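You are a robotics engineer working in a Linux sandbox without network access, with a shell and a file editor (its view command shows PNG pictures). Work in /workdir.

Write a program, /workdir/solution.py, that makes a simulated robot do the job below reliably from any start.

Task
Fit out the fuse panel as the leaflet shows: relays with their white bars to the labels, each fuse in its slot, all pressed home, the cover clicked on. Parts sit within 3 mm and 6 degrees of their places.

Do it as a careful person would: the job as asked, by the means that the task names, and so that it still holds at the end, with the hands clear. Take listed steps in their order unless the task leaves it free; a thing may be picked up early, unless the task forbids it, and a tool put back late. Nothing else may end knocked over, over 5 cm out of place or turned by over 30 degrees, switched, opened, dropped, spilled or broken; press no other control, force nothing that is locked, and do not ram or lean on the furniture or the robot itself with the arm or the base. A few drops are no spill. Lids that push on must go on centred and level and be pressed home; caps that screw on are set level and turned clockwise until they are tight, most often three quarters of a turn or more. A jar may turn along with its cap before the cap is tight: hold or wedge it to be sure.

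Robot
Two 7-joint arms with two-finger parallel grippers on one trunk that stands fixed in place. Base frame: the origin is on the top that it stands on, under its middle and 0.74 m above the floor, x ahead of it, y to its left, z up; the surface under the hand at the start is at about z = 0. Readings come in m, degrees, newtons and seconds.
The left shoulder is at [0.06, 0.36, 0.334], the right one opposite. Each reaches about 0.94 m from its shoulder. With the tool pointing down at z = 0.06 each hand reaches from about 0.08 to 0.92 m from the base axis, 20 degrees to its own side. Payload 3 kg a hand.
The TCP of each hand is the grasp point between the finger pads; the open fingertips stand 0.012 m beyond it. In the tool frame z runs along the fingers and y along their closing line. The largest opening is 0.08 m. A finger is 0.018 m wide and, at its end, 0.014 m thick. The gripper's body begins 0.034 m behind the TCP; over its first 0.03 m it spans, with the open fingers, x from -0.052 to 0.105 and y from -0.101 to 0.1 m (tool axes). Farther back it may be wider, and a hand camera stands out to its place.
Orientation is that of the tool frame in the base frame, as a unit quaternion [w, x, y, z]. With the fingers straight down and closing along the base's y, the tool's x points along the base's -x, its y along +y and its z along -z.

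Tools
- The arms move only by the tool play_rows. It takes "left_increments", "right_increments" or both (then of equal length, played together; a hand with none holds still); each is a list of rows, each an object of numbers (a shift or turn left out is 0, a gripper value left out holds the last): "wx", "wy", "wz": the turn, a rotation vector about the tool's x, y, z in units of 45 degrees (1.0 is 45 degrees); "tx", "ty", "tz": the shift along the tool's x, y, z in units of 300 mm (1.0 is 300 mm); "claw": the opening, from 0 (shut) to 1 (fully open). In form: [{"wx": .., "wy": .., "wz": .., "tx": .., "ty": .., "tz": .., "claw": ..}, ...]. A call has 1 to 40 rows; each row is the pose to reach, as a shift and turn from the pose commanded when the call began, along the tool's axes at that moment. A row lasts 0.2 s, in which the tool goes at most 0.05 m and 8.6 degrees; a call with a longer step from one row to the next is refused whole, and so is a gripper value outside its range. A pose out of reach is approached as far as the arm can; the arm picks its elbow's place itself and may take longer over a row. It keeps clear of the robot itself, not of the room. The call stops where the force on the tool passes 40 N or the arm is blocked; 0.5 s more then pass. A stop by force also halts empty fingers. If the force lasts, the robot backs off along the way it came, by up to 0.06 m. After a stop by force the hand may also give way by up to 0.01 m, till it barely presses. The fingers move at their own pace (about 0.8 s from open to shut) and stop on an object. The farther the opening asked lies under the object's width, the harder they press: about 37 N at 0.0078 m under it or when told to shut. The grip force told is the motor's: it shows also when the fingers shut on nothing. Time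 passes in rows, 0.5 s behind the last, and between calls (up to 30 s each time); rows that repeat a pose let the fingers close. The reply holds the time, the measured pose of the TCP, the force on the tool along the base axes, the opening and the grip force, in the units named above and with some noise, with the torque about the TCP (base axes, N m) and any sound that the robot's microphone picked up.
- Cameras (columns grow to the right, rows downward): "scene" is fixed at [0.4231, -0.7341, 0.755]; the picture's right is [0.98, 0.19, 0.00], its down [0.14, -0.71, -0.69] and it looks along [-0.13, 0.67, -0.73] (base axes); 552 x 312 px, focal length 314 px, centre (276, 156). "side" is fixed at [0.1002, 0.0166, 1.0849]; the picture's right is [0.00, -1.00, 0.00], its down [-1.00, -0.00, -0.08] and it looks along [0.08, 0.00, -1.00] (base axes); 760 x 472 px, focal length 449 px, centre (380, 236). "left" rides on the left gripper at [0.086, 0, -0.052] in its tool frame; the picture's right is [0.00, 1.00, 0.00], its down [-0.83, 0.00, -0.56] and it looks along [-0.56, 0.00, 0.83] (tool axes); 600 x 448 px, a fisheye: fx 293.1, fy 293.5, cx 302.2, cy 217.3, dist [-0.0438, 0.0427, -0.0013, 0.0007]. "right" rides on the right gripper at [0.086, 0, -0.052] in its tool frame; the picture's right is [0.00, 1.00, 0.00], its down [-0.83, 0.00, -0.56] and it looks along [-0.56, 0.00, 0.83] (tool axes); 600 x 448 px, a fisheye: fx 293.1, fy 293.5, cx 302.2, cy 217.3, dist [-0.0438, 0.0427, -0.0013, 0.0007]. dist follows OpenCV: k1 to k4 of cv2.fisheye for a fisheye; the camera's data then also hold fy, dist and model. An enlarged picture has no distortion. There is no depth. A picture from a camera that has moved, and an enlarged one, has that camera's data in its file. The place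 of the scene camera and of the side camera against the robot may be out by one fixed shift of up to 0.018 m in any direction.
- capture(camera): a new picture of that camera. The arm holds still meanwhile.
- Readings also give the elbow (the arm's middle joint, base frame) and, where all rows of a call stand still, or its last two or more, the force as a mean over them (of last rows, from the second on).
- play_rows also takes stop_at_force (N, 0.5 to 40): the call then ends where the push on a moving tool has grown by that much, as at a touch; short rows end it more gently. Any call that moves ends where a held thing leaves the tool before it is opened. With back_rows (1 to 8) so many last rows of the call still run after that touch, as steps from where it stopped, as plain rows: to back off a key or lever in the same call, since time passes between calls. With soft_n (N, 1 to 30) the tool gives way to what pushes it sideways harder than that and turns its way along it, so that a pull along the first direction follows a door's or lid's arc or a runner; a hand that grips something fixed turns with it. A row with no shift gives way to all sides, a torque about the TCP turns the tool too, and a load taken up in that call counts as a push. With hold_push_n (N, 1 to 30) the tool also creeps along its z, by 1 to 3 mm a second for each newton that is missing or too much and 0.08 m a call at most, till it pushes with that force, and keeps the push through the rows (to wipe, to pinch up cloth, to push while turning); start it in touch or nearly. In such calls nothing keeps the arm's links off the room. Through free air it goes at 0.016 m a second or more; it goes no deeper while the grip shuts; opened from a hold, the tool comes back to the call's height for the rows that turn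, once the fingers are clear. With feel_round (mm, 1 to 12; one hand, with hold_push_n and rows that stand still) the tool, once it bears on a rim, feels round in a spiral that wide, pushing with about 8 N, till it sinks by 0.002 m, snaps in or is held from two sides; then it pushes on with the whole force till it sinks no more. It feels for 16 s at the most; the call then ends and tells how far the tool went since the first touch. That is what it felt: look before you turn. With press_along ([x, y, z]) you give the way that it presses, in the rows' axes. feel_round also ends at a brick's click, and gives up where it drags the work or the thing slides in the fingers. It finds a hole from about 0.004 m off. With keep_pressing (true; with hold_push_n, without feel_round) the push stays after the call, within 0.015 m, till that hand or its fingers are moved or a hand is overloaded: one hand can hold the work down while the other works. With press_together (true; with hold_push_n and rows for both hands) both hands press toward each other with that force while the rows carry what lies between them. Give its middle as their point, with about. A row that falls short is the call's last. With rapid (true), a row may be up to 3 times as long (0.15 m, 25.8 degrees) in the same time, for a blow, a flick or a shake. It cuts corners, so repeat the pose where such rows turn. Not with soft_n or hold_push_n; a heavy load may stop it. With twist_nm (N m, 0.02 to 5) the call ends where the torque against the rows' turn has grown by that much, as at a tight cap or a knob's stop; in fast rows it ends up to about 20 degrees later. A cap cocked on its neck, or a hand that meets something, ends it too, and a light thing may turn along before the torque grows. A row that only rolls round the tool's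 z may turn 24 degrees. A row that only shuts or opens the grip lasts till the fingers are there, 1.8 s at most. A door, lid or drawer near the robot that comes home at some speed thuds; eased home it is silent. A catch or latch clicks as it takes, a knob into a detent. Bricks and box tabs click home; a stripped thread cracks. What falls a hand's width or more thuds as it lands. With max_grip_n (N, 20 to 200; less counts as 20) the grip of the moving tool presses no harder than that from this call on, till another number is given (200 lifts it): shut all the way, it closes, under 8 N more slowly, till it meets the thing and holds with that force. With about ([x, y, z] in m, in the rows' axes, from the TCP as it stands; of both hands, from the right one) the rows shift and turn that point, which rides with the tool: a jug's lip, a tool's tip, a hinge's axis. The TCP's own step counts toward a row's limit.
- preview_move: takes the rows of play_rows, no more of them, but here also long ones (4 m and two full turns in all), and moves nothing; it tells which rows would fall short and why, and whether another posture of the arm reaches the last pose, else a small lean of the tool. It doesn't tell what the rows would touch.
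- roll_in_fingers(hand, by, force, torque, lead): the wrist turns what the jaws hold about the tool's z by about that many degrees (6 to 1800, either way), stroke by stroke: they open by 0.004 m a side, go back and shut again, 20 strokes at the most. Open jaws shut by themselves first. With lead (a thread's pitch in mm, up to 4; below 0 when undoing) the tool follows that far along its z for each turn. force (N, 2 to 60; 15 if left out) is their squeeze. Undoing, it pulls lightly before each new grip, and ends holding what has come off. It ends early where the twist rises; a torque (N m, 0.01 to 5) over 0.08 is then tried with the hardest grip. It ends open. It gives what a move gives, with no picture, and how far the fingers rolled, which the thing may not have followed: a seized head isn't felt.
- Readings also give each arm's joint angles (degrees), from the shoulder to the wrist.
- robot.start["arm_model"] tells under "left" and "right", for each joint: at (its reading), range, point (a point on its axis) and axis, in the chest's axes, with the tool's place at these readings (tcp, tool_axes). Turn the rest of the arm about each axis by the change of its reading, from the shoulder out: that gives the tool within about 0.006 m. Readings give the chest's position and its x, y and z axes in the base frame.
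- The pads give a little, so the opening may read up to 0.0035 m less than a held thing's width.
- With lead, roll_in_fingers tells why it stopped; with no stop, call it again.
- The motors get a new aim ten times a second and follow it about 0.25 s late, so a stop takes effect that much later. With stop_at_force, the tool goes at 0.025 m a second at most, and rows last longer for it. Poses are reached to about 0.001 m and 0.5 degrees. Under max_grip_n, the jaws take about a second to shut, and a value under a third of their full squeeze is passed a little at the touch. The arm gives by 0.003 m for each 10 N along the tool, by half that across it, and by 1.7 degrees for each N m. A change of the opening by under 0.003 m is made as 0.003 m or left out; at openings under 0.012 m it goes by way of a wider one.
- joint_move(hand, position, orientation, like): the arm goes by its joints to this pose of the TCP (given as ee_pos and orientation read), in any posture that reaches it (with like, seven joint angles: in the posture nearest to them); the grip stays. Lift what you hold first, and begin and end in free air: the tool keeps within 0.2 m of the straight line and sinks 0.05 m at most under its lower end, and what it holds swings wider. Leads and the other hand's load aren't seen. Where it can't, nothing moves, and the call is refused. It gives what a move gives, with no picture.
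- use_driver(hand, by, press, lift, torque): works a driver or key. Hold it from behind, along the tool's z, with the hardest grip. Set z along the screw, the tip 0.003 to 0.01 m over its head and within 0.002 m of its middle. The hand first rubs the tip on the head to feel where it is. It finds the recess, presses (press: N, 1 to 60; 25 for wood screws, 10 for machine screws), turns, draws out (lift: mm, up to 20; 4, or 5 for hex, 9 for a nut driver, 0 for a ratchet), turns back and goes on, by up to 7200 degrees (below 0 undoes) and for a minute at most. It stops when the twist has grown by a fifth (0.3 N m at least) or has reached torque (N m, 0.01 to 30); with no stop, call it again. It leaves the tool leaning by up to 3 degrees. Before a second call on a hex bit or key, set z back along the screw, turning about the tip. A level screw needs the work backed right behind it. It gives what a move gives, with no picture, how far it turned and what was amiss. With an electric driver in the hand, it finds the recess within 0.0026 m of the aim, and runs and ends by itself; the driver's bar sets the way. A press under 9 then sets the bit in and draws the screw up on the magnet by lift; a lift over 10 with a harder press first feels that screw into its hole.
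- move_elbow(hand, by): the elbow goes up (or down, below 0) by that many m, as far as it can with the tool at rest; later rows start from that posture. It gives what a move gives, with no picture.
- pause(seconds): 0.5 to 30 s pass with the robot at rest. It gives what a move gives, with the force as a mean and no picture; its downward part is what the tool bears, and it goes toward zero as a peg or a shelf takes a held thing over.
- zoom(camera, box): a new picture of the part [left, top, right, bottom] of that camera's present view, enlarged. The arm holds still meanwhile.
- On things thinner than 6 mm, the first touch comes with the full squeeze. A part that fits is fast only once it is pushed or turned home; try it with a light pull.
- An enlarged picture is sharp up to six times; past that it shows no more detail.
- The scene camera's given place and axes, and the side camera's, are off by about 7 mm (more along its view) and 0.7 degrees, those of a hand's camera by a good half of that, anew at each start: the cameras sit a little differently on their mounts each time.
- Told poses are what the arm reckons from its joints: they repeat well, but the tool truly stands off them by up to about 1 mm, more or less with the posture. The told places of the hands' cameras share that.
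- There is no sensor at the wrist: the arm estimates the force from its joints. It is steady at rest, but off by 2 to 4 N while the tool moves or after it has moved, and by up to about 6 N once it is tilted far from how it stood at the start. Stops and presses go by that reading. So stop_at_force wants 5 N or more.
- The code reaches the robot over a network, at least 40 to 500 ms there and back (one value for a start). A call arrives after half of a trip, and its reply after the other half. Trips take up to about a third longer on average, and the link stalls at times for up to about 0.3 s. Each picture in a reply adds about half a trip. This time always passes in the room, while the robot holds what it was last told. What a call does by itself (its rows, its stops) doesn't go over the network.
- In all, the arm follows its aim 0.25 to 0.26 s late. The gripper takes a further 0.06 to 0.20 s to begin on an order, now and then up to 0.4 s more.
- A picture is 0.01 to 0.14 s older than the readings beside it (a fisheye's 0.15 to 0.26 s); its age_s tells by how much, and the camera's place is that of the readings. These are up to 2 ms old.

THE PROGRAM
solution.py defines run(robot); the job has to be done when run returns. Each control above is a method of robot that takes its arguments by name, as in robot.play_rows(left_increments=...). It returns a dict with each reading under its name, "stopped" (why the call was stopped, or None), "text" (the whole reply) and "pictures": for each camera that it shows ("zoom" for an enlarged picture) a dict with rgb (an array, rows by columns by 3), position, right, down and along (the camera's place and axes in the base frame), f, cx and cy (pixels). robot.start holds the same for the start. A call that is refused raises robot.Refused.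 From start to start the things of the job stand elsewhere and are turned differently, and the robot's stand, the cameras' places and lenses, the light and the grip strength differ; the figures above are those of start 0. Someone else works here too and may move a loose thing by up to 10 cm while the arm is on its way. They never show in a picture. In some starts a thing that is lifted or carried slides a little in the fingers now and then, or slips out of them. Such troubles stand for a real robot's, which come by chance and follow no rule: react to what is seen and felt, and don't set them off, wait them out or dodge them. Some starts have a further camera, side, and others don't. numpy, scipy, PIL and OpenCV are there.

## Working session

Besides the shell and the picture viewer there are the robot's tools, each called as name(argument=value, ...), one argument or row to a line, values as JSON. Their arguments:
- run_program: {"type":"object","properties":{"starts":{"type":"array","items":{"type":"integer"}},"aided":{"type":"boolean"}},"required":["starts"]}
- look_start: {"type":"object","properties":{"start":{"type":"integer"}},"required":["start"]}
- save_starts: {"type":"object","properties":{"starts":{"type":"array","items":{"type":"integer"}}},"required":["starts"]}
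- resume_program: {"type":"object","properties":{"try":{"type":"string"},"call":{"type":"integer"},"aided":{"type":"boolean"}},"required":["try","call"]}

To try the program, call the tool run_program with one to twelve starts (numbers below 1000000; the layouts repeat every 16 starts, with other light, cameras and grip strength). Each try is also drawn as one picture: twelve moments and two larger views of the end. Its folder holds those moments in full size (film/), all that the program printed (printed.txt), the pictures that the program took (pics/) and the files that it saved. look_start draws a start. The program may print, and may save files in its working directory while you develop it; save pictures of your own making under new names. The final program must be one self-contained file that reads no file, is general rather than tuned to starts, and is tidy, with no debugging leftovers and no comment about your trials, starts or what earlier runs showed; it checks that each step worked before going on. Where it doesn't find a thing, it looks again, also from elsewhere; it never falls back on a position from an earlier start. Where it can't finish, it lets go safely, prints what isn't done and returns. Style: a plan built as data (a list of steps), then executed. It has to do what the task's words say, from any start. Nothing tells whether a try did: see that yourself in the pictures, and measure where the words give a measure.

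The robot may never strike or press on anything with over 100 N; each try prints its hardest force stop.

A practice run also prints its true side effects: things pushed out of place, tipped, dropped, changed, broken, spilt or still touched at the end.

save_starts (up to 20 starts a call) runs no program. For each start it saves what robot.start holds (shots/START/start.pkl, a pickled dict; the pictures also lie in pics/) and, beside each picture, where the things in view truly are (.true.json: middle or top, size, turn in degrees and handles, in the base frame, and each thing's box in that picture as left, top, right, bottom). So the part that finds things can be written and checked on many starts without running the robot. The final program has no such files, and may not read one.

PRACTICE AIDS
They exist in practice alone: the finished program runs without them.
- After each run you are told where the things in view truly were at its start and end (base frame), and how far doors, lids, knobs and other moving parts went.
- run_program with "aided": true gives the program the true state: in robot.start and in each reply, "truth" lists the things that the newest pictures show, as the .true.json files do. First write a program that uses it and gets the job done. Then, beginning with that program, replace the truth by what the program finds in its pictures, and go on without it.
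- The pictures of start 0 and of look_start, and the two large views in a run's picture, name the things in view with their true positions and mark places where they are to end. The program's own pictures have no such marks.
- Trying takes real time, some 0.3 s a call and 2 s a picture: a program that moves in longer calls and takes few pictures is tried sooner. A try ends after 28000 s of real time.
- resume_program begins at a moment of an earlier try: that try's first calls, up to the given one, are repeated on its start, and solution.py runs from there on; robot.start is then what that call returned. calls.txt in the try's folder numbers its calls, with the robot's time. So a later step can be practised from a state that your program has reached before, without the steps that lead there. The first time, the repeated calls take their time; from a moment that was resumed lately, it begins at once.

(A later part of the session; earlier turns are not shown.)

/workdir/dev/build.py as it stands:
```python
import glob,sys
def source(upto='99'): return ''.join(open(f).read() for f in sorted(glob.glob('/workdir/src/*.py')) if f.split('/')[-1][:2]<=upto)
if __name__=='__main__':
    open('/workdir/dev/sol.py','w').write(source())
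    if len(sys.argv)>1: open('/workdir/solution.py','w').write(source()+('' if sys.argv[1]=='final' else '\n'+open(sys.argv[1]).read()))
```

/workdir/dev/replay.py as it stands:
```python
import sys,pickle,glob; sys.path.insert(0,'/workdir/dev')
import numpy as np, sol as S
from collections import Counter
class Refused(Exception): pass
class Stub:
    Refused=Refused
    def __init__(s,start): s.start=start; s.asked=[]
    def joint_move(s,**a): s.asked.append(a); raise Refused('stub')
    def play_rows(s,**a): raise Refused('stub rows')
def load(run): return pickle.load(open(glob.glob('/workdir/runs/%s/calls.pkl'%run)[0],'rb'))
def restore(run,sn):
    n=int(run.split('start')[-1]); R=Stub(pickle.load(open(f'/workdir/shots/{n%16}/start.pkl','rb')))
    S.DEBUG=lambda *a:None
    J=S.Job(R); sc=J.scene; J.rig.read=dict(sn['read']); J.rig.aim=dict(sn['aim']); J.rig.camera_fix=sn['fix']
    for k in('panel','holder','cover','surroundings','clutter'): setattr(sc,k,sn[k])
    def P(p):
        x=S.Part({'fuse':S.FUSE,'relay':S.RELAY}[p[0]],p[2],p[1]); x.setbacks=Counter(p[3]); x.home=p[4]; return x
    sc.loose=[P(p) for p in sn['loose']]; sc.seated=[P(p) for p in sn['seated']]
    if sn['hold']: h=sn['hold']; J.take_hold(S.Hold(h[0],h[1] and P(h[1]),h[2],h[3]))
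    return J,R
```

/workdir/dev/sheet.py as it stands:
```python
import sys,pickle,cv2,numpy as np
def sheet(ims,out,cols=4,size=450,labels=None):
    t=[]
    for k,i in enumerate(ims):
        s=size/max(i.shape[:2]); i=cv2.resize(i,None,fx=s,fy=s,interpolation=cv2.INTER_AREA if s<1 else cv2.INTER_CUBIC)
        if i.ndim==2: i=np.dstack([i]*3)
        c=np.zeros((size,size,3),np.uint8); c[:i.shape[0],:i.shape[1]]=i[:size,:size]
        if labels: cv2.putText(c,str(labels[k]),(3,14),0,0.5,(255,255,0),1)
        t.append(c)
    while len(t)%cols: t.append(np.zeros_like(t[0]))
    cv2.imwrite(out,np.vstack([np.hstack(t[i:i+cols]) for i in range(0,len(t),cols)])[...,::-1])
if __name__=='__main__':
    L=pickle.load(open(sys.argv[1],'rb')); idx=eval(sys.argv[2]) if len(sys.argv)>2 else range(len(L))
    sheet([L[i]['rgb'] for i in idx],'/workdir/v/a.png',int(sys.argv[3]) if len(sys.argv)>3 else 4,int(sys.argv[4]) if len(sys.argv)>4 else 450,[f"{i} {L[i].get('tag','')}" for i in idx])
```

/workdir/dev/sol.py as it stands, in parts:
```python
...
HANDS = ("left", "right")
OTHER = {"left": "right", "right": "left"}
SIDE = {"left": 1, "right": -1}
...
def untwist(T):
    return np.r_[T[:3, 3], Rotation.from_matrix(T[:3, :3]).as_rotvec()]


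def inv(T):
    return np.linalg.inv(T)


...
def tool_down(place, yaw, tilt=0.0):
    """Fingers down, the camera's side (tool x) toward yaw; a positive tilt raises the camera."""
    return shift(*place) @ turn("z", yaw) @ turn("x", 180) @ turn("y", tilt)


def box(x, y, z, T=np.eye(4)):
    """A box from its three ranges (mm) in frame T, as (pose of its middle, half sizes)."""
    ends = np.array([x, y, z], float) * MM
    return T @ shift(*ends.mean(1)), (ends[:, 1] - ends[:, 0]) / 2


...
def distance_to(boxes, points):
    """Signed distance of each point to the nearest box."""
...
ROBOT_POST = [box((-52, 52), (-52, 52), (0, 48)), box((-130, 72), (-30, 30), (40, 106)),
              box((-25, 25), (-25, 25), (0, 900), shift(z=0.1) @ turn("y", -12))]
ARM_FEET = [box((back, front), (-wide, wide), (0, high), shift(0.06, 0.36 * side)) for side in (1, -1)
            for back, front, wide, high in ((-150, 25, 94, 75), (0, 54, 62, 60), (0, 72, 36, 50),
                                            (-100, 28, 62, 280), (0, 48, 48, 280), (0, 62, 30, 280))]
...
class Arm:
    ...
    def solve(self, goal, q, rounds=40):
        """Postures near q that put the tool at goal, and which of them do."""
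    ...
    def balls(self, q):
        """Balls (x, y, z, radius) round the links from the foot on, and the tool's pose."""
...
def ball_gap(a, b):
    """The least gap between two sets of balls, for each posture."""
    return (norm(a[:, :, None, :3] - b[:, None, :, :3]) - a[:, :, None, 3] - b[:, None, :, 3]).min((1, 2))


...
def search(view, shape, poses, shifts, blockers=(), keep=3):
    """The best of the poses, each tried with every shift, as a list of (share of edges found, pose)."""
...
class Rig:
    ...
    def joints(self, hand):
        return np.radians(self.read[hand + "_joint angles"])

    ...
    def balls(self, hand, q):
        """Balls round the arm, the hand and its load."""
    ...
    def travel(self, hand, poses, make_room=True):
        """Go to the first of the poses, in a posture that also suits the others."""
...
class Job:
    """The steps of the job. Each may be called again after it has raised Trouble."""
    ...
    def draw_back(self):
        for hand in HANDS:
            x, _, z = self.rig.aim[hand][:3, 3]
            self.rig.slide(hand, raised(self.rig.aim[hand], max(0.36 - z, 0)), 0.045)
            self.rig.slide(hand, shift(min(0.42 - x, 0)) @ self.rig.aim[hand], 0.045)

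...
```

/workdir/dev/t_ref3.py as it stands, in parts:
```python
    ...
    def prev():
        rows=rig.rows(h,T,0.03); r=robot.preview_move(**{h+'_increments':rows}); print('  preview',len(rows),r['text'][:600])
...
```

View /workdir/v/a.png

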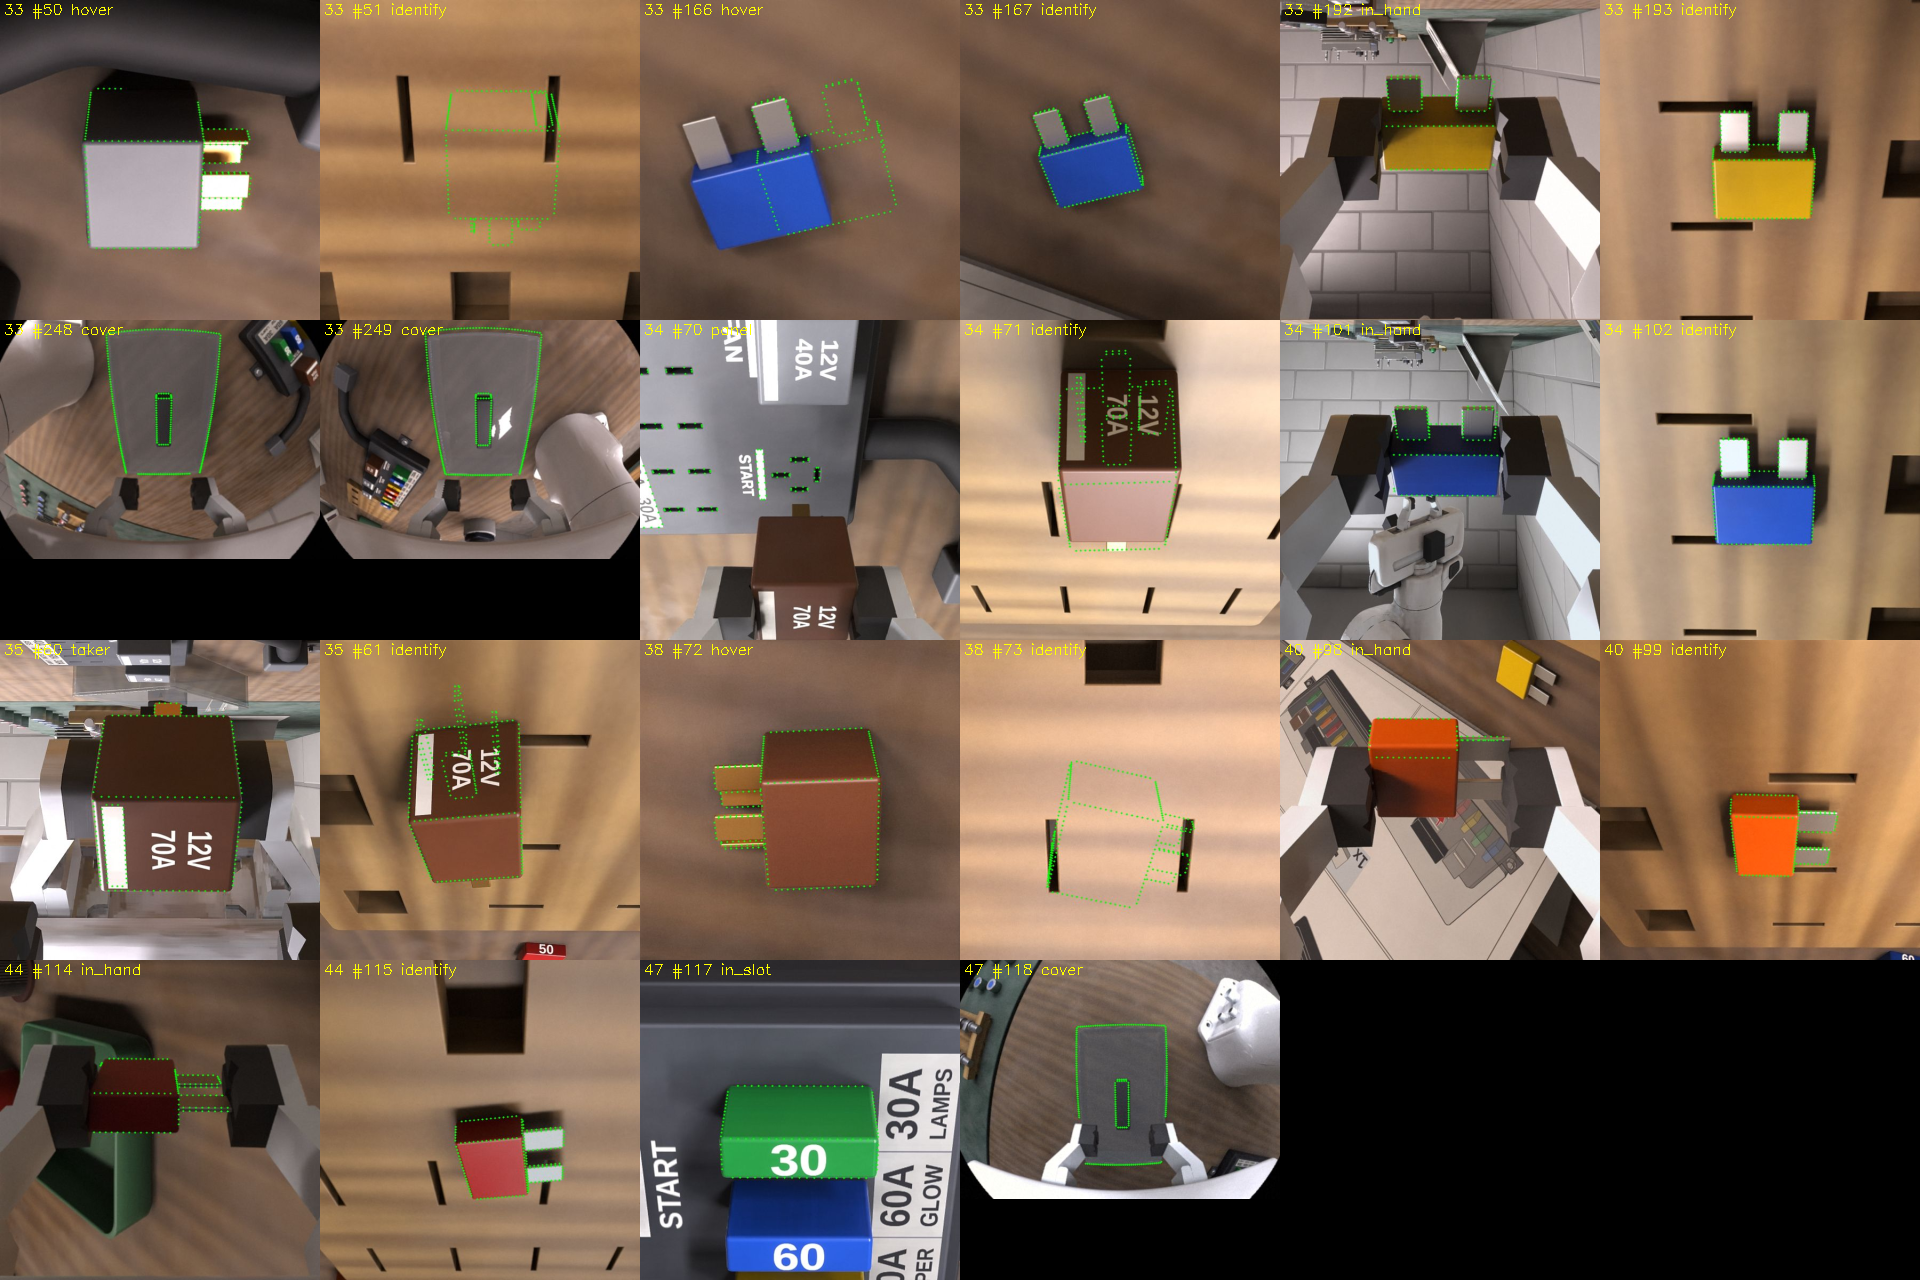

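```bash
cd /workdir && show(){ grep -vE "overview|posture" runs/013_start$1/log.txt | awk -v a=$2 -v b=$3 '$1>=a && $1<=b' | cut -c1-215 | uniq; }; echo 33; show 33 357 384; show 33 1700 1800; echo 38; show 38 545 590; python3 - <<'E'
import pickle,re
for s,a,b in((33,168,175),(38,252,259)):
    c,sn=pickle.load(open('/workdir/runs/013_start%d/calls.pkl'%s,'rb'))
    for k in range(a-1,b):
        n,ar,t=c[k]; print(s,k+1,n,ar.get('stop_at_force'),[ (m.group(1)[0],m.group(2)) for m in re.finditer(r'(left|right)_(?:opening|ee_pos): (.*)',t)])
E
```

```text
33
 357.5 c162 #49 in_slot (0.8099, [-0.49 1.00 0.32 0.00 0.15 0.12])
 357.5 c162 step fit the grey relay
 357.5 c162 restage (the grey relay, left, 1.8, 1.65)
 362.9 c165 #50 hover (0.8534, [0.33 0.30 -0.11 0.59 0.70 -0.81])
 369.4 c168 picked (left, 0.036, 0.03667)
 382.8 c175 #51 identify (((0.1, relay), (0.12, relay)), (0.334, 0.187, 0.032), brown)
 382.8 c175 trouble fit the grey relay: the grey relay isn't seen where it was laid
1701.5 c843 #247 in_slot (0.9307, [0.84 -0.88 0.14 0.24 -0.23 -0.13])
1701.5 c843 step put the cover on
1701.5 c843 direct (the cov er, left, 0.4242, 15)
1711.3 c846 refused joint_move was refused: it found no way there; nothing moved
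1711.3 c846 trouble put the cover on: no way for the left arm
1711.3 c846 direct (the cov er, right, 2.955, 0)
1716.9 c847 refused joint_move was refused: it found no way there; nothing moved
1729.4 c853 #248 cover (0.917, [0.52 1.15 -3.44 -0.02 -0.02 0.01])
1731.2 c854   play_rows right hand out of reach, approached as far as the arm can: row 3 (row 3: the arm would meet the robot's body; short by 0.021 m and 0.0 degrees)
1732.1 c855   play_rows right hand out of reach, approached as far as the arm can: row 1 (row 1: the arm would meet the robot's body; short by 0.005 m and 0.0 degrees)
1733.4 c856 trouble put the cover on: the fingers met something beside the cover's handle
1733.4 c856 direct (the cov er, left, 0.5846, 0)
1747.4 c863 #249 cover (0.4676, [2.71 0.38 -0.56 -0.00 0.03 -0.28])
1747.4 c863 trouble put the cover on: the cover isn't where it was
1767.1 c876 #255 flat (0.8261, [-0.16 0.94 -0.00 0.03 0.01 -0.87])
1767.1 c876 direct (the cov er, left, 0.4528, 15)
1779.4 c881 #256 cover (0.5958, [-1.48 -1.01 0.04 0.02 -0.01 -0.02])
1781.0 c882   play_rows left hand out of reach, approached as far as the arm can: row 2 (row 2: the arm would meet the robot's body; short by 0.007 m and 0.0 degrees)
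1781.9 c883   play_rows left hand out of reach, approached as far as the arm can: row 1 (row 1: the arm would meet the robot's body; short by 0.005 m and 0.0 degrees)
1783.2 c884 trouble put the cover on: the fingers met something beside the cover's handle
1783.2 c884 direct (the cov er, left, 0.2049, 15)
1787.0 c887 #257 cover (0.9116, [0.23 1.21 -2.97 0.00 -0.16 -0.17])
1788.5 c888   play_rows left hand out of reach, approached as far as the arm can: row 2 (row 2: the arm would meet the robot's body; short by 0.007 m and 0.0 degrees)
1789.5 c889   play_rows left hand out of reach, approached as far as the arm can: row 1 (row 1: the arm would meet the robot's body; short by 0.005 m and 0.0 degrees)
1790.7 c890 trouble put the cover on: the fingers met something beside the cover's handle
1790.7 c890 direct (the cov er, left, 0.2033, 15)
1794.5 c893 #258 cover (0.5138, [-0.53 0.91 0.01 0.01 -0.04 -0.04])
1796.1 c894   play_rows left hand out of reach, approached as far as the arm can: row 2 (row 2: the arm would meet the robot's body; short by 0.007 m and 0.0 degrees)
1797.0 c895   play_rows left hand out of reach, approached as far as the arm can: row 1 (row 1: the arm would meet the robot's body; short by 0.005 m and 0.0 degrees)
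1798.3 c896 trouble put the cover on: the fingers met something beside the cover's handle
38
 547.1 c238 push ([-4.90 10.90 20.00], 0.001274, 0, None)
 549.0 c239   play_rows heard: snap
 549.0 c239 push ([-5.70 12.50 23.80], -0.0003265, 1, None)
 555.0 c244 #71 in_slot (0.8559, [0.44 -1.25 -0.49 -0.20 -0.10 0.03])
 555.0 c244 step fit the brown relay
 555.0 c244 restage (the brown relay, left, 0.6711, 0.527)
 560.9 c247 #72 hover (0.748, [-0.67 0.12 -1.34 0.11 -2.54 0.25])
 568.5 c250 picked (left, 0.0366, 0.03663)
 586.5 c259 #73 identify (((0.17, relay), (0.13, relay)), (0.347, -0.015, 0.032), brown)
 586.5 c259 trouble fit the brown relay: the brown relay isn't seen where it was laid
33 168 play_rows None [('l', '[0.4199, -0.1958, 0.0229]'), ('l', '0.036'), ('r', '[0.33, -0.56, 0.3601]'), ('r', '0.0405')]
33 169 play_rows None [('l', '[0.4199, -0.1952, 0.1175]'), ('l', '0.036'), ('r', '[0.33, -0.56, 0.36]'), ('r', '0.0405')]
33 170 joint_move None [('l', '[0.3499, 0.1868, 0.1365]'), ('l', '0.036'), ('r', '[0.33, -0.5599, 0.3601]'), ('r', '0.0405')]
33 171 play_rows None [('l', '[0.3494, 0.1859, 0.0665]'), ('l', '0.036'), ('r', '[0.3301, -0.5599, 0.3601]'), ('r', '0.0405')]
33 172 play_rows 7 [('l', '[0.3495, 0.1862, 0.0408]'), ('l', '0.036'), ('r', '[0.3301, -0.5599, 0.3601]'), ('r', '0.0405')]
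33 173 play_rows None [('l', '[0.3495, 0.1862, 0.0407]'), ('l', '0.0449'), ('r', '[0.3301, -0.5599, 0.3601]'), ('r', '0.0405')]
33 174 play_rows None [('l', '[0.349, 0.1867, 0.1363]'), ('l', '0.0449'), ('r', '[0.3301, -0.5599, 0.3601]'), ('r', '0.0405')]
33 175 zoom None []
38 252 joint_move None [('l', '[0.5064, -0.0164, 0.1384]'), ('l', '0.0363'), ('r', '[0.3304, -0.56, 0.3601]'), ('r', '0.0411')]
38 253 joint_move None [('l', '[0.4086, -0.0289, 0.1022]'), ('l', '0.0363'), ('r', '[0.3303, -0.5602, 0.36]'), ('r', '0.0411')]
38 254 joint_move None [('l', '[0.3474, -0.0132, 0.1366]'), ('l', '0.0363'), ('r', '[0.3303, -0.5601, 0.3601]'), ('r', '0.0411')]
38 255 play_rows None [('l', '[0.3472, -0.0133, 0.0659]'), ('l', '0.0363'), ('r', '[0.3302, -0.5602, 0.3601]'), ('r', '0.0411')]
38 256 play_rows 7 [('l', '[0.3469, -0.0133, 0.0416]'), ('l', '0.0363'), ('r', '[0.3303, -0.5602, 0.3601]'), ('r', '0.0411')]
38 257 play_rows None [('l', '[0.3469, -0.0132, 0.0415]'), ('l', '0.0453'), ('r', '[0.3303, -0.5602, 0.3601]'), ('r', '0.0411')]
38 258 play_rows None [('l', '[0.3471, -0.0131, 0.136]'), ('l', '0.0453'), ('r', '[0.3303, -0.5602, 0.36]'), ('r', '0.0411')]
38 259 zoom None []
```

```bash
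cd /workdir/dev && grep -E "overview left" ../runs/013_start38/log.txt | awk '$1>586' | head -3; grep -E "overview left" ../runs/013_start33/log.txt | awk '$1>382' | head -3; python3 - <<'E'
import cv2,glob,re
from sheet import sheet
ims=[]
for s,t in((38,586),(33,382)):
    n=[re.search(r'#(\d+)',l).group(1) for l in open('../runs/013_start%d/log.txt'%s) if 'overview left' in l and float(l.split()[0])>t][0]
    im=cv2.imread('../runs/013_start%d/d%03d_overview.jpg'%(s,int(n)))[...,::-1]; ims.append(im[200:400,150:450])
sheet(ims,'../v/a.png',2,700)
E
```

```text
 613.2 c271 #75 overview left
 613.2 c271 #76 overview left
 771.7 c322 #102 overview left
 405.7 c187 #53 overview left
 405.7 c187 #54 overview left
 613.9 c266 #93 overview left
```

View /workdir/v/a.png

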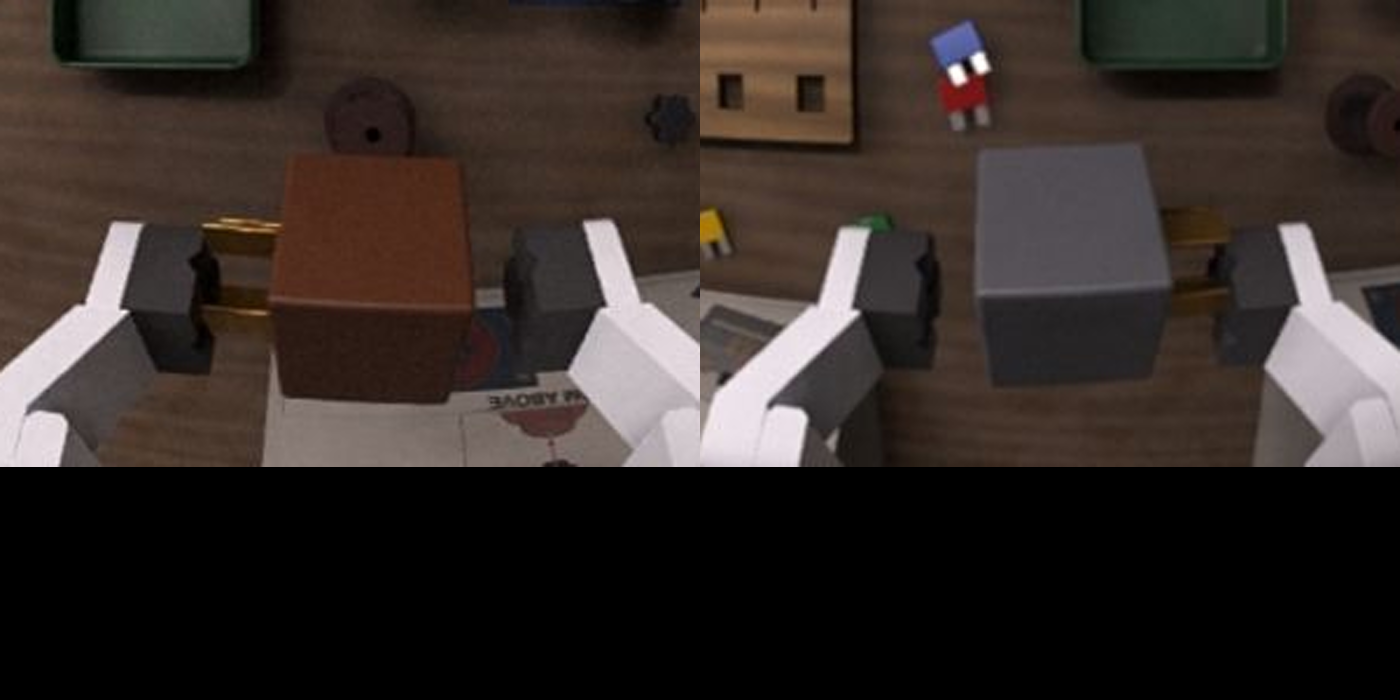

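```bash
cd /workdir && cat > dev/e_prev.py <<'E'
def DEBUG(*a): pass
def run(robot):
    import time,pickle
    job=Job(robot); rig=job.rig; job.draw_back()
    job.scene.surroundings=[box((570,900),(-900,900),(0,280)),box((0,900),(-900,900),(0,70))]
    rs=np.random.default_rng(int(abs(rig.read['left_ee_pos'][0])*1e4)); out=[]; t0=time.time()
    def park(h): rig.travel(h,[tool_down((0.27,0.76*SIDE[h],0.45),150*SIDE[h])],make_room=False)
    for h in HANDS:
        park(OTHER[h]); rig.travel(h,[tool_down((0.38,0.05*SIDE[h],0.2),180)],make_room=False); t0=time.time()
        print(rig.read['text'])
        while time.time()-t0<270:
            T=tool_down((rs.uniform(0.02,0.36),rs.uniform(-0.6,0.5)*SIDE[h],rs.choice([0.015,0.025,0.06,0.12])),rs.uniform(-180,180),rs.choice([0,0,0,15,-15,30,-30]))
            if distance_to(ROBOT_POST+ARM_FEET,T[:3,3])<0.03: continue
            u=untwist(inv(rig.aim[h])@T)/([0.3]*3+[np.pi/4]*3)
            try: r=robot.preview_move(**{h+'_increments':[dict(zip(("tx","ty","tz","wx","wy","wz"),u.tolist()))]})['text']
            except robot.Refused as e: r='REFUSED '+str(e)
            out.append((h,T,r,rig.joints(h),rig.joints(OTHER[h])))
        pickle.dump(out,open('prev.pkl','wb'))
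    print(len(out))
    for o in out[:12]: print(o[1][:3,3].round(2),o[2][:300])
E
python3 dev/build.py dev/e_prev.py
```

```text
(no output)
```

run_program(
  starts=[0,1,2,3],
)

```text
start 0: the program ran to its end; ended at 370 s after 1166 calls; force stops 0; side effects: none; picture: runs/018_start0/film.png
truly, at the start (base frame, m): blue fuse middle [0.168, -0.083, 0.004], turned 174.0 degrees; green fuse middle [0.199, 0.115, 0.004], turned 119.0 degrees; yellow fuse middle [0.499, 0.202, 0.004], turned -14.0 degrees; red fuse middle [0.158, 0.213, 0.004], turned -62.0 degrees; orange fuse middle [0.458, -0.006, 0.004], turned 40.0 degrees; yellow fuse middle [0.451, 0.263, 0.004], turned -114.0 degrees; blue fuse middle [0.495, 0.139, 0.004], turned 134.0 degrees; green fuse middle [0.4, 0.056, 0.004], turned 0.0 degrees; grey relay middle [0.285, 0.352, 0.014], turned -101.0 degrees; grey relay middle [0.208, -0.145, 0.014], turned 11.0 degrees; brown relay middle [0.212, 0.049, 0.014], turned -169.0 degrees; clear fuse panel cover middle [0.287, -0.35, 0.03], turned 120.0 degrees; fuse panel leaflet middle [0.646, 0.052, 0.133], turned -94.0 degrees; wooden fuse holder middle [0.335, 0.18, 0.009], turned -90.0 degrees; green scrap tray middle [0.32, 0.475, 0.018], turned -90.0 degrees
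truly, at the end (base frame, m): blue fuse middle [0.168, -0.083, 0.004], turned 174.0 degrees; green fuse middle [0.199, 0.115, 0.004], turned 119.0 degrees; yellow fuse middle [0.499, 0.202, 0.004], turned -14.0 degrees; red fuse middle [0.158, 0.213, 0.004], turned -62.0 degrees; orange fuse middle [0.458, -0.006, 0.004], turned 40.0 degrees; yellow fuse middle [0.451, 0.263, 0.004], turned -114.0 degrees; blue fuse middle [0.495, 0.139, 0.004], turned 134.0 degrees; green fuse middle [0.4, 0.056, 0.004], turned 0.0 degrees; grey relay middle [0.285, 0.352, 0.014], turned -101.0 degrees; grey relay middle [0.208, -0.145, 0.014], turned 11.0 degrees; brown relay middle [0.212, 0.049, 0.014], turned -169.0 degrees; clear fuse panel cover middle [0.287, -0.35, 0.03], turned 120.0 degrees; fuse panel leaflet middle [0.646, 0.052, 0.133], turned -94.0 degrees; wooden fuse holder middle [0.335, 0.18, 0.009], turned -90.0 degrees; red filter cover middle [0.28, 0.62, 0.052], turned -90.0 degrees

chest axes: [[1.0, -0.0001, 0.0], [0.0001, 1.0, 0.0], [0.0, 0.0, 1.0]]
t: 193.1
left_ee_pos: [0.2709, 0.76, 0.4501]
left_orientation: [0.0, 0.259, 0.966, -0.002]
left_ft_force: [-1.6, -1.3, 0.1]
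left_moment: [0.19, -0.09, -0.09]
left_opening: 0.0801
left_grip_force: 0.1
left_joint angles: [30.4, -63.5, -56.5, 117.2, -50.1, 103.7, -49.2]
left_elbow: [-0.132, 0.5519, 0.516]
right_ee_pos: [0.3799, -0.0499, 0.1994]
right_orientation: [0.0, -0.001, 1.0, -0.001]
right_ft_force: [1.6, 0.6, 1.2]
right_moment: [-0.01, 0.04, -0.08]
right_opening: 0.0801
right_grip_force: 0.0
right_joint angles: [16.0, -5.8, 28.4, 146.6, 4.3, 38.6, 40.9]
right_elbow: [0.088, -0.311, 0.6559]
chest position: [-0.0, 0.0001, 0.3342]
chest axes: [[1.0, 0.0001, 0.0], [-0.0001, 1.0, 0.0], [0.0, 0.0, 1.0]]
1156
[0.24 0.01 0.02] every row is in reach
[0.21 0.36 0.02] left hand would fall short: row 1 (row 1: joint 4 at its end (1 is at the shoulder); short by 0.183 m and 50.0 degrees; no clear posture reaches the last pose from here; it does with the tool turned by [10.0, 27.0, -8.0] degrees about the base axes)
[0.33 0.27 0.02] every row is in reach
[ 0.08 -0.49  0.02] left hand would fall short: row 1 (row 1: the arm would meet the robot's body; short by 0.304 m and 35.0 degrees; no clear posture reaches the last pose from here)
[ 0.36 -0.46  0.06] left hand would fall short: row 1 (row 1: the arm is stretched; short by 0.041 m and 10.0 degrees; no clear posture reaches the last pose from here)
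[0.11 0.17 0.06] left hand would fall short: row 1 (row 1: the arm would meet the robot's body; short by 0.085 m and 36.0 degrees; no clear posture reaches the last pose from here; it does with the tool turned by [14.0, 1.0, 5.0] degrees about the base axes)
[0.11 0.05 0.12] left hand would fall short: row 1 (row 1: the arm would meet the robot's body; short by 0.041 m and 12.0 degrees; another posture of the arm reaches the last pose)
[ 0.22 -0.29  0.02] left hand would fall short: row 1 (row 1: the arm would meet the robot's body; short by 0.049 m and 14.0 degrees; no clear posture reaches the last pose from here; it does with the tool turned by [-26.0, 15.0, 0.0] degrees about the base axes)
[0.24 0.41 0.12] left hand would fall short: row 1 (row 1: joint 2, 4 at its end (1 is at the shoulder); short by 0.166 m and 29.0 degrees; another posture of the arm reaches the last pose)
[0.27 0.07 0.02] every row is in reach
[ 0.13 -0.04  0.02] every row is in reach
[0.23 0.14 0.12] every row is in reach

start 1: the program ran to its end; ended at 164 s after 1826 calls; force stops 0; side effects: none; picture: runs/018_start1/film.png
truly, at the start (base frame, m): blue fuse middle [0.479, 0.039, 0.004], turned -153.0 degrees; green fuse middle [0.301, 0.327, 0.004], turned 46.0 degrees; yellow fuse middle [0.385, 0.071, 0.004], turned -151.0 degrees; red fuse middle [0.402, 0.341, 0.004], turned -168.0 degrees; orange fuse middle [0.05, 0.192, 0.004], turned -7.0 degrees; yellow fuse middle [0.503, 0.148, 0.004], turned 20.0 degrees; blue fuse middle [0.402, 0.018, 0.004], turned 101.0 degrees; green fuse middle [0.498, 0.278, 0.004], turned 19.0 degrees; grey relay middle [0.429, -0.035, 0.014], turned 173.0 degrees; grey relay middle [0.423, -0.196, 0.014], turned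 -70.0 degrees; brown relay middle [0.097, 0.026, 0.014], turned 13.0 degrees; clear fuse panel cover middle [0.238, -0.318, 0.03], turned -52.0 degrees; wooden fuse holder middle [0.335, 0.18, 0.009], turned -90.0 degrees; fuse panel leaflet middle [0.644, 0.056, 0.133], turned -90.0 degrees; green scrap tray middle [0.32, 0.475, 0.018], turned -90.0 degrees; dirty paper filter middle [0.415, 0.61, 0.028], turned -90.0 degrees
truly, at the end (base frame, m): blue fuse middle [0.479, 0.039, 0.004], turned -153.0 degrees; green fuse middle [0.301, 0.327, 0.004], turned 46.0 degrees; yellow fuse middle [0.385, 0.071, 0.004], turned -151.0 degrees; red fuse middle [0.402, 0.341, 0.004], turned -168.0 degrees; orange fuse middle [0.05, 0.192, 0.004], turned -7.0 degrees; yellow fuse middle [0.503, 0.148, 0.004], turned 20.0 degrees; blue fuse middle [0.402, 0.018, 0.004], turned 101.0 degrees; green fuse middle [0.498, 0.278, 0.004], turned 19.0 degrees; grey relay middle [0.429, -0.035, 0.014], turned 173.0 degrees; grey relay middle [0.423, -0.196, 0.014], turned -70.0 degrees; brown relay middle [0.097, 0.026, 0.014], turned 13.0 degrees; clear fuse panel cover middle [0.238, -0.318, 0.03], turned -52.0 degrees; fuse panel leaflet middle [0.644, 0.056, 0.133], turned -90.0 degrees; wooden fuse holder middle [0.335, 0.18, 0.009], turned -90.0 degrees; red filter cover middle [0.28, 0.62, 0.052], turned -90.0 degrees; new paper filter middle [0.285, 0.9, 0.028], turned -90.0 degrees
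]
right_orientation: [0.0, -0.259, 0.966, -0.001]
right_ft_force: [-0.5, -0.4, 0.7]
right_moment: [0.12, -0.04, 0.0]
right_opening: 0.08
right_grip_force: 0.1
right_joint angles: [30.3, -63.8, -56.4, 117.4, -50.3, 103.7, -49.3]
right_elbow: [-0.1331, -0.5518, 0.5139]
chest position: [0.0001, -0.0, 0.3339]
chest axes: [[1.0, -0.0001, 0.0], [0.0001, 1.0, 0.0], [0.0, 0.0, 1.0]]
t: 91.7
left_ee_pos: [0.2695, 0.7604, 0.4496]
left_orientation: [0.0, 0.259, 0.966, 0.0]
left_ft_force: [-0.6, -0.3, 1.8]
left_moment: [0.06, 0.02, 0.05]
left_opening: 0.08
left_grip_force: 0.0
left_joint angles: [30.1, -63.6, -56.5, 117.4, -50.2, 103.6, -49.4]
left_elbow: [-0.1331, 0.5509, 0.515]
right_ee_pos: [0.3794, -0.0499, 0.1995]
right_orientation: [-0.001, -0.002, 1.0, 0.0]
right_ft_force: [-0.9, -0.8, 1.3]
right_moment: [0.2, 0.03, -0.1]
right_opening: 0.08
right_grip_force: 0.2
right_joint angles: [15.8, -5.8, 28.7, 146.6, 4.6, 38.6, 40.7]
right_elbow: [0.0883, -0.311, 0.656]
chest position: [0.0001, -0.0, 0.3339]
chest axes: [[1.0, 0.0001, 0.0], [-0.0001, 1.0, 0.0], [0.0, 0.0, 1.0]]
1816
[ 0.21 -0.45  0.02] left hand would fall short: row 1 (row 1: the arm would meet the robot's body; short by 0.158 m and 25.0 degrees; no clear posture reaches the last pose from here)
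[0.24 0.25 0.02] every row is in reach
[ 0.28 -0.24  0.12] left hand would fall short: row 1 (row 1: the arm would meet the robot's body; short by 0.052 m and 17.0 degrees; another posture of the arm reaches the last pose)
[0.04 0.16 0.02] every row is in reach
[0.03 0.16 0.02] left hand would fall short: row 1 (row 1: joint 4 at its end (1 is at the shoulder); short by 0.157 m and 27.0 degrees; no clear posture reaches the last pose from here; it does with the tool turned by [14.0, 4.0, -5.0] degrees about the base axes)
[ 0.27 -0.3   0.12] every row is in reach
[ 0.18 -0.55  0.02] left hand would fall short: row 1 (row 1: the arm is stretched; short by 0.191 m and 11.0 degrees; no clear posture reaches the last pose from here)
[ 0.14 -0.54  0.06] left hand would fall short: row 1 (row 1: the arm would meet the other arm; short by 0.228 m and 24.0 degrees; no clear posture reaches the last pose from here)
[0.21 0.12 0.02] every row is in reach
[0.18 0.36 0.02] left hand would fall short: row 1 (row 1: joint 4 at its end (1 is at the shoulder); short by 0.186 m and 70.0 degrees; no clear posture reaches the last pose from here)
[ 0.15 -0.01  0.02] every row is in reach
[ 0.32 -0.26  0.06] every row is in reach

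start 2: the program ran to its end; ended at 403 s after 1058 calls; force stops 0; side effects: none; picture: runs/018_start2/film.png
truly, at the start (base frame, m): blue fuse middle [0.342, 0.209, 0.004], turned -171.0 degrees; green fuse middle [0.148, -0.139, 0.004], turned -132.0 degrees; yellow fuse middle [0.331, -0.03, 0.004], turned 105.0 degrees; red fuse middle [0.514, -0.077, 0.004], turned -14.0 degrees; orange fuse middle [0.189, -0.275, 0.004], turned 33.0 degrees; yellow fuse middle [0.393, -0.056, 0.004], turned -162.0 degrees; blue fuse middle [0.474, -0.174, 0.004], turned 48.0 degrees; green fuse middle [0.131, 0.004, 0.004], turned 150.0 degrees; grey relay middle [0.155, -0.206, 0.014], turned -82.0 degrees; grey relay middle [0.489, 0.113, 0.014], turned -151.0 degrees; brown relay middle [0.511, 0.235, 0.014], turned 136.0 degrees; clear fuse panel cover middle [0.295, -0.557, 0.03], turned 36.0 degrees; fuse panel leaflet middle [0.66, -0.116, 0.133], turned -93.0 degrees
truly, at the end (base frame, m): blue fuse middle [0.342, 0.209, 0.004], turned -171.0 degrees; green fuse middle [0.148, -0.139, 0.004], turned -132.0 degrees; yellow fuse middle [0.331, -0.03, 0.004], turned 105.0 degrees; red fuse middle [0.514, -0.077, 0.004], turned -14.0 degrees; orange fuse middle [0.189, -0.275, 0.004], turned 33.0 degrees; yellow fuse middle [0.393, -0.056, 0.004], turned -162.0 degrees; blue fuse middle [0.474, -0.174, 0.004], turned 48.0 degrees; green fuse middle [0.131, 0.004, 0.004], turned 150.0 degrees; grey relay middle [0.155, -0.206, 0.014], turned -82.0 degrees; grey relay middle [0.489, 0.113, 0.014], turned -151.0 degrees; brown relay middle [0.511, 0.235, 0.014], turned 136.0 degrees; clear fuse panel cover middle [0.295, -0.557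, 0.03], turned 36.0 degrees; wooden fuse holder middle [0.335, 0.08, 0.009], turned -90.0 degrees; fuse panel leaflet middle [0.66, -0.116, 0.133], turned -93.0 degrees; new paper filter middle [0.285, 0.8, 0.028], turned -90.0 degrees; yellow foam sleeve middle [0.275, 0.905, 0.026], turned -90.0 degrees
002, 0.3339]
chest axes: [[1.0, 0.0, 0.0], [0.0, 1.0, 0.0], [0.0, 0.0, 1.0]]
t: 212.2
left_ee_pos: [0.2706, 0.7596, 0.4501]
left_orientation: [0.001, 0.259, 0.966, -0.001]
left_ft_force: [0.4, 1.3, -0.2]
left_moment: [-0.29, 0.12, -0.12]
left_opening: 0.0799
left_grip_force: 0.2
left_joint angles: [30.2, -63.5, -56.5, 117.3, -49.9, 103.5, -49.4]
left_elbow: [-0.1319, 0.5509, 0.5161]
right_ee_pos: [0.3799, -0.0501, 0.1997]
right_orientation: [0.0, 0.001, 1.0, 0.0]
right_ft_force: [0.6, 0.9, -0.5]
right_moment: [-0.07, 0.05, -0.06]
right_opening: 0.0799
right_grip_force: 0.1
right_joint angles: [16.9, -5.8, 27.5, 146.7, 4.3, 38.5, 41.0]
right_elbow: [0.0878, -0.3119, 0.656]
chest position: [0.0, -0.0002, 0.3339]
chest axes: [[1.0, 0.0001, 0.0], [-0.0001, 1.0, 0.0], [0.0, 0.0, 1.0]]
1048
[ 0.3  -0.35  0.06] every row is in reach
[ 0.16 -0.34  0.06] left hand would fall short: row 1 (row 1: the arm would meet the robot's body; short by 0.077 m and 7.0 degrees; no clear posture reaches the last pose from here)
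[ 0.12 -0.47  0.02] left hand would fall short: row 1 (row 1: the arm would meet the robot's body; short by 0.223 m and 29.0 degrees; no clear posture reaches the last pose from here)
[0.12 0.23 0.06] left hand would fall short: row 1 (row 1: joint 4 at its end (1 is at the shoulder); short by 0.133 m and 67.0 degrees; no clear posture reaches the last pose from here)
[0.27 0.32 0.06] left hand would fall short: row 1 (row 1: the arm would meet the robot's body; short by 0.08 m and 8.0 degrees; no clear posture reaches the last pose from here; it does with the tool turned by [-6.0, 29.0, 0.0] degrees about the base axes)
[0.33 0.32 0.02] every row is in reach
[ 0.28 -0.22  0.02] left hand would fall short: row 1 (row 1: the arm would meet the robot's body; short by 0.114 m and 45.0 degrees; another posture of the arm reaches the last pose)
[ 0.02 -0.1   0.02] left hand would fall short: row 1 (row 1: the arm would meet the robot's body; short by 0.172 m and 44.0 degrees; another posture of the arm reaches the last pose)
[ 0.29 -0.54  0.02] left hand would fall short: row 1 (row 1: the arm would meet the other arm; short by 0.165 m and 22.0 degrees; no clear posture reaches the last pose from here)
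[ 0.34 -0.14  0.12] every row is in reach
[0.3  0.39 0.12] left hand would fall short: row 1 (row 1: the arm would meet the robot's body; short by 0.081 m and 29.0 degrees; another posture of the arm reaches the last pose)
[0.17 0.13 0.12] every row is in reach

start 3: the program ran to its end; ended at 205 s after 1680 calls; force stops 0; side effects: none; picture: runs/018_start3/film.png
truly, at the start (base frame, m): blue fuse middle [0.191, -0.047, 0.004], turned -92.0 degrees; green fuse middle [0.44, -0.263, 0.004], turned 15.0 degrees; yellow fuse middle [0.486, -0.047, 0.004], turned -7.0 degrees; red fuse middle [0.307, 0.138, 0.004], turned -100.0 degrees; orange fuse middle [0.5, 0.031, 0.004], turned -179.0 degrees; yellow fuse middle [0.518, -0.156, 0.004], turned -168.0 degrees; blue fuse middle [0.199, -0.139, 0.004], turned 152.0 degrees; green fuse middle [0.452, -0.152, 0.004], turned -160.0 degrees; grey relay middle [0.135, 0.101, 0.014], turned 39.0 degrees; grey relay middle [0.489, 0.103, 0.014], turned 85.0 degrees; brown relay middle [0.44, -0.207, 0.014], turned 162.0 degrees; clear fuse panel cover middle [0.35, -0.561, 0.03], turned 118.0 degrees; fuse panel leaflet middle [0.658, -0.268, 0.133], turned -89.0 degrees; dirty paper filter middle [0.415, 0.41, 0.028], turned -90.0 degrees; green scrap tray middle [0.32, 0.275, 0.018], turned -90.0 degrees; wooden fuse holder middle [0.335, -0.02, 0.009], turned -90.0 degrees
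truly, at the end (base frame, m): blue fuse middle [0.191, -0.047, 0.004], turned -92.0 degrees; green fuse middle [0.44, -0.263, 0.004], turned 15.0 degrees; yellow fuse middle [0.486, -0.047, 0.004], turned -7.0 degrees; red fuse middle [0.307, 0.138, 0.004], turned -100.0 degrees; orange fuse middle [0.5, 0.031, 0.004], turned -179.0 degrees; yellow fuse middle [0.518, -0.156, 0.004], turned -168.0 degrees; blue fuse middle [0.199, -0.139, 0.004], turned 152.0 degrees; green fuse middle [0.452, -0.152, 0.004], turned -160.0 degrees; grey relay middle [0.135, 0.101, 0.014], turned 39.0 degrees; grey relay middle [0.489, 0.103, 0.014], turned 85.0 degrees; brown relay middle [0.44, -0.207, 0.014], turned 162.0 degrees; clear fuse panel cover middle [0.35, -0.561, 0.03], turned 118.0 degrees; wooden fuse holder middle [0.335, -0.02, 0.009], turned -90.0 degrees; fuse panel leaflet middle [0.658, -0.268, 0.133], turned -89.0 degrees; green scrap tray middle [0.32, 0.275, 0.018], turned -90.0 degrees
ht_ft_force: [0.6, 0.8, -0.8]
right_moment: [-0.15, 0.13, 0.02]
right_opening: 0.08
right_grip_force: 0.0
right_joint angles: [30.3, -63.6, -56.4, 117.3, -50.3, 103.7, -49.3]
right_elbow: [-0.1319, -0.5522, 0.515]
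chest position: [0.0, -0.0001, 0.334]
chest axes: [[1.0, 0.0, 0.0], [0.0, 1.0, 0.0], [0.0, 0.0, 1.0]]
t: 111.2
left_ee_pos: [0.2696, 0.7596, 0.4496]
left_orientation: [-0.001, 0.261, 0.965, 0.001]
left_ft_force: [2.0, -1.8, 0.2]
left_moment: [0.06, 0.16, 0.15]
left_opening: 0.08
left_grip_force: 0.1
left_joint angles: [30.1, -63.7, -56.3, 117.6, -50.3, 103.6, -49.5]
left_elbow: [-0.1331, 0.5509, 0.5151]
right_ee_pos: [0.3799, -0.0494, 0.2001]
right_orientation: [0.003, 0.001, 1.0, -0.002]
right_ft_force: [0.5, 0.8, 0.8]
right_moment: [-0.12, -0.1, -0.02]
right_opening: 0.08
right_grip_force: 0.1
right_joint angles: [15.4, -5.9, 29.2, 146.6, 4.1, 38.6, 41.4]
right_elbow: [0.087, -0.311, 0.656]
chest position: [0.0, -0.0001, 0.334]
chest axes: [[1.0, 0.0001, 0.0], [-0.0001, 1.0, 0.0], [0.0, 0.0, 1.0]]
1670
[ 0.24 -0.16  0.06] every row is in reach
[ 0.33 -0.58  0.02] left hand would fall short: row 1 (row 1: the arm is stretched; short by 0.223 m and 12.0 degrees; no clear posture reaches the last pose from here)
[ 0.09 -0.53  0.12] left hand would fall short: row 1 (row 1: the arm would meet the other arm; short by 0.243 m and 5.0 degrees; no clear posture reaches the last pose from here)
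[0.07 0.08 0.02] every row is in reach
[0.25 0.41 0.02] left hand would fall short: row 1 (row 1: joint 4 at its end (1 is at the shoulder); short by 0.161 m and 1.0 degrees; no clear posture reaches the last pose from here; it does with the tool turned by [-15.0, 1.0, 0.0] degrees about the base axes)
[ 0.23 -0.4   0.06] left hand would fall short: row 1 (row 1: the arm would meet the robot's body; short by 0.208 m and 56.0 degrees; no clear posture reaches the last pose from here; it does with the tool turned by [-29.0, 0.0, 5.0] degrees about the base axes)
[ 0.32 -0.58  0.02] left hand would fall short: row 1 (row 1: the arm is stretched; short by 0.198 m and 12.0 degrees; no clear posture reaches the last pose from here)
[0.23 0.18 0.02] every row is in reach
[0.35 0.23 0.02] every row is in reach
[ 0.24 -0.05  0.12] every row is in reach
[ 0.26 -0.19  0.06] left hand would fall short: row 1 (row 1: the arm would meet the robot's body; short by 0.069 m and 22.0 degrees; another posture of the arm reaches the last pose)
[0.24 0.28 0.02] every row is in reach
```

```bash
cd /workdir/dev && cat > t_prev.py <<'E'
from replay import *
from multiprocessing import Pool
D=[o for s in range(4) for o in pickle.load(open('../runs/018_start%d/prev.pkl'%s,'rb'))]
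S.DEBUG=lambda *a:None
J=S.Job(Stub(pickle.load(open('/workdir/shots/0/start.pkl','rb')))); J.scene.surroundings=[]
def one(o):
    h,T,r,q,qo=o; rig=J.rig; rig.read[h+'_joint angles']=np.degrees(q); rig.read[S.OTHER[h]+'_joint angles']=np.degrees(qo)
    arm=rig.arm[h]; Q,good=arm.solve(T,np.vstack([q,arm.seeds])); return Q[good]
if __name__=='__main__':
    with Pool(2) as p: Q=p.map(one,D,50)
    pickle.dump((D,Q),open('prevq.pkl','wb'))
    print(len(D),Counter(('in reach' in o[2], 'another' in o[2], 'no clear' in o[2], len(q)>0) for o,q in zip(D,Q)))
E
time OMP_NUM_THREADS=1 python3 t_prev.py
```

```text
5690 Counter({(True, False, False, True): 2399, (False, False, True, False): 1249, (False, False, True, True): 1078, (False, True, False, True): 947, (False, True, False, False): 12, (True, False, False, False): 5})
real	1m15.155s
user	2m27.177s
sys	0m0.207s
```

```bash
cd /workdir/dev && cat > t_prev2.py <<'E'
from replay import *
import cv2
D,Q=pickle.load(open('prevq.pkl','rb'))
S.DEBUG=lambda *a:None
J=S.Job(Stub(pickle.load(open('/workdir/shots/0/start.pkl','rb')))); J.scene.surroundings=[]; rig=J.rig
rows=[]
for o,q in zip(D,Q):
    if not len(q): continue
    h,T,r,q0,qo=o; b,_=rig.balls(h,q); ob,_=rig.balls(S.OTHER[h],qo[None]); sd=S.SIDE[h]
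    own=S.ARM_FEET[:6] if h=='left' else S.ARM_FEET[6:]; oth=S.ARM_FEET[6:] if h=='left' else S.ARM_FEET[:6]
    d=lambda B,bb:(S.distance_to(B,bb[...,:3])-bb[...,3]).min(1)
    arm=rig.arm[h]
    C=np.c_[d(own,b[:,S.WRIST:]),d(oth,b[:,S.ELBOW:]),d(S.ROBOT_POST,b[:,S.ELBOW:]),S.ball_gap(b[:,:S.UPPER_ARM+1],b[:,S.WRIST:]),S.ball_gap(b[:,S.ELBOW:],ob),np.minimum(q-arm.low,arm.high-q).min(1)]
    rows.append((h,T,'no clear' not in r,r,q,C))
pickle.dump(rows,open('prevr.pkl','wb'))
best=np.array([x[5][:,:5].min(1).max() for x in rows]); ok=np.array([x[2] for x in rows])
for a,b in zip([-1,-.02,-.01,0,.01,.02,.03,.04,.06,.1],[-.02,-.01,0,.01,.02,.03,.04,.06,.1,1]):
    m=(best>=a)&(best<b); print(a,b,m.sum(),(ok[m]).mean().round(2))
im=np.full((400,1200,3),255,np.uint8)
for x,bb in zip(rows,best):
    p=x[1][:3,3]; c=(int(600-p[1]*S.SIDE[x[0]]*950),int(390-p[0]*1000))
    if bb>0.02: cv2.circle(im,c,2 if x[2] else 4,(0,160,0) if x[2] else ((0,0,255) if 'body' in x[3] else (255,0,0) if 'other arm' in x[3] else (0,0,0)),-1)
cv2.imwrite('../v/a.png',im)
E
OMP_NUM_THREADS=1 python3 t_prev2.py
```

```text
-1 -0.02 439 0.08
-0.02 -0.01 238 0.24
-0.01 0 270 0.35
0 0.01 263 0.54
0.01 0.02 277 0.63
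0.02 0.03 281 0.75
0.03 0.04 262 0.92
0.04 0.06 413 0.99
0.06 0.1 751 1.0
0.1 1 1230 1.0
```

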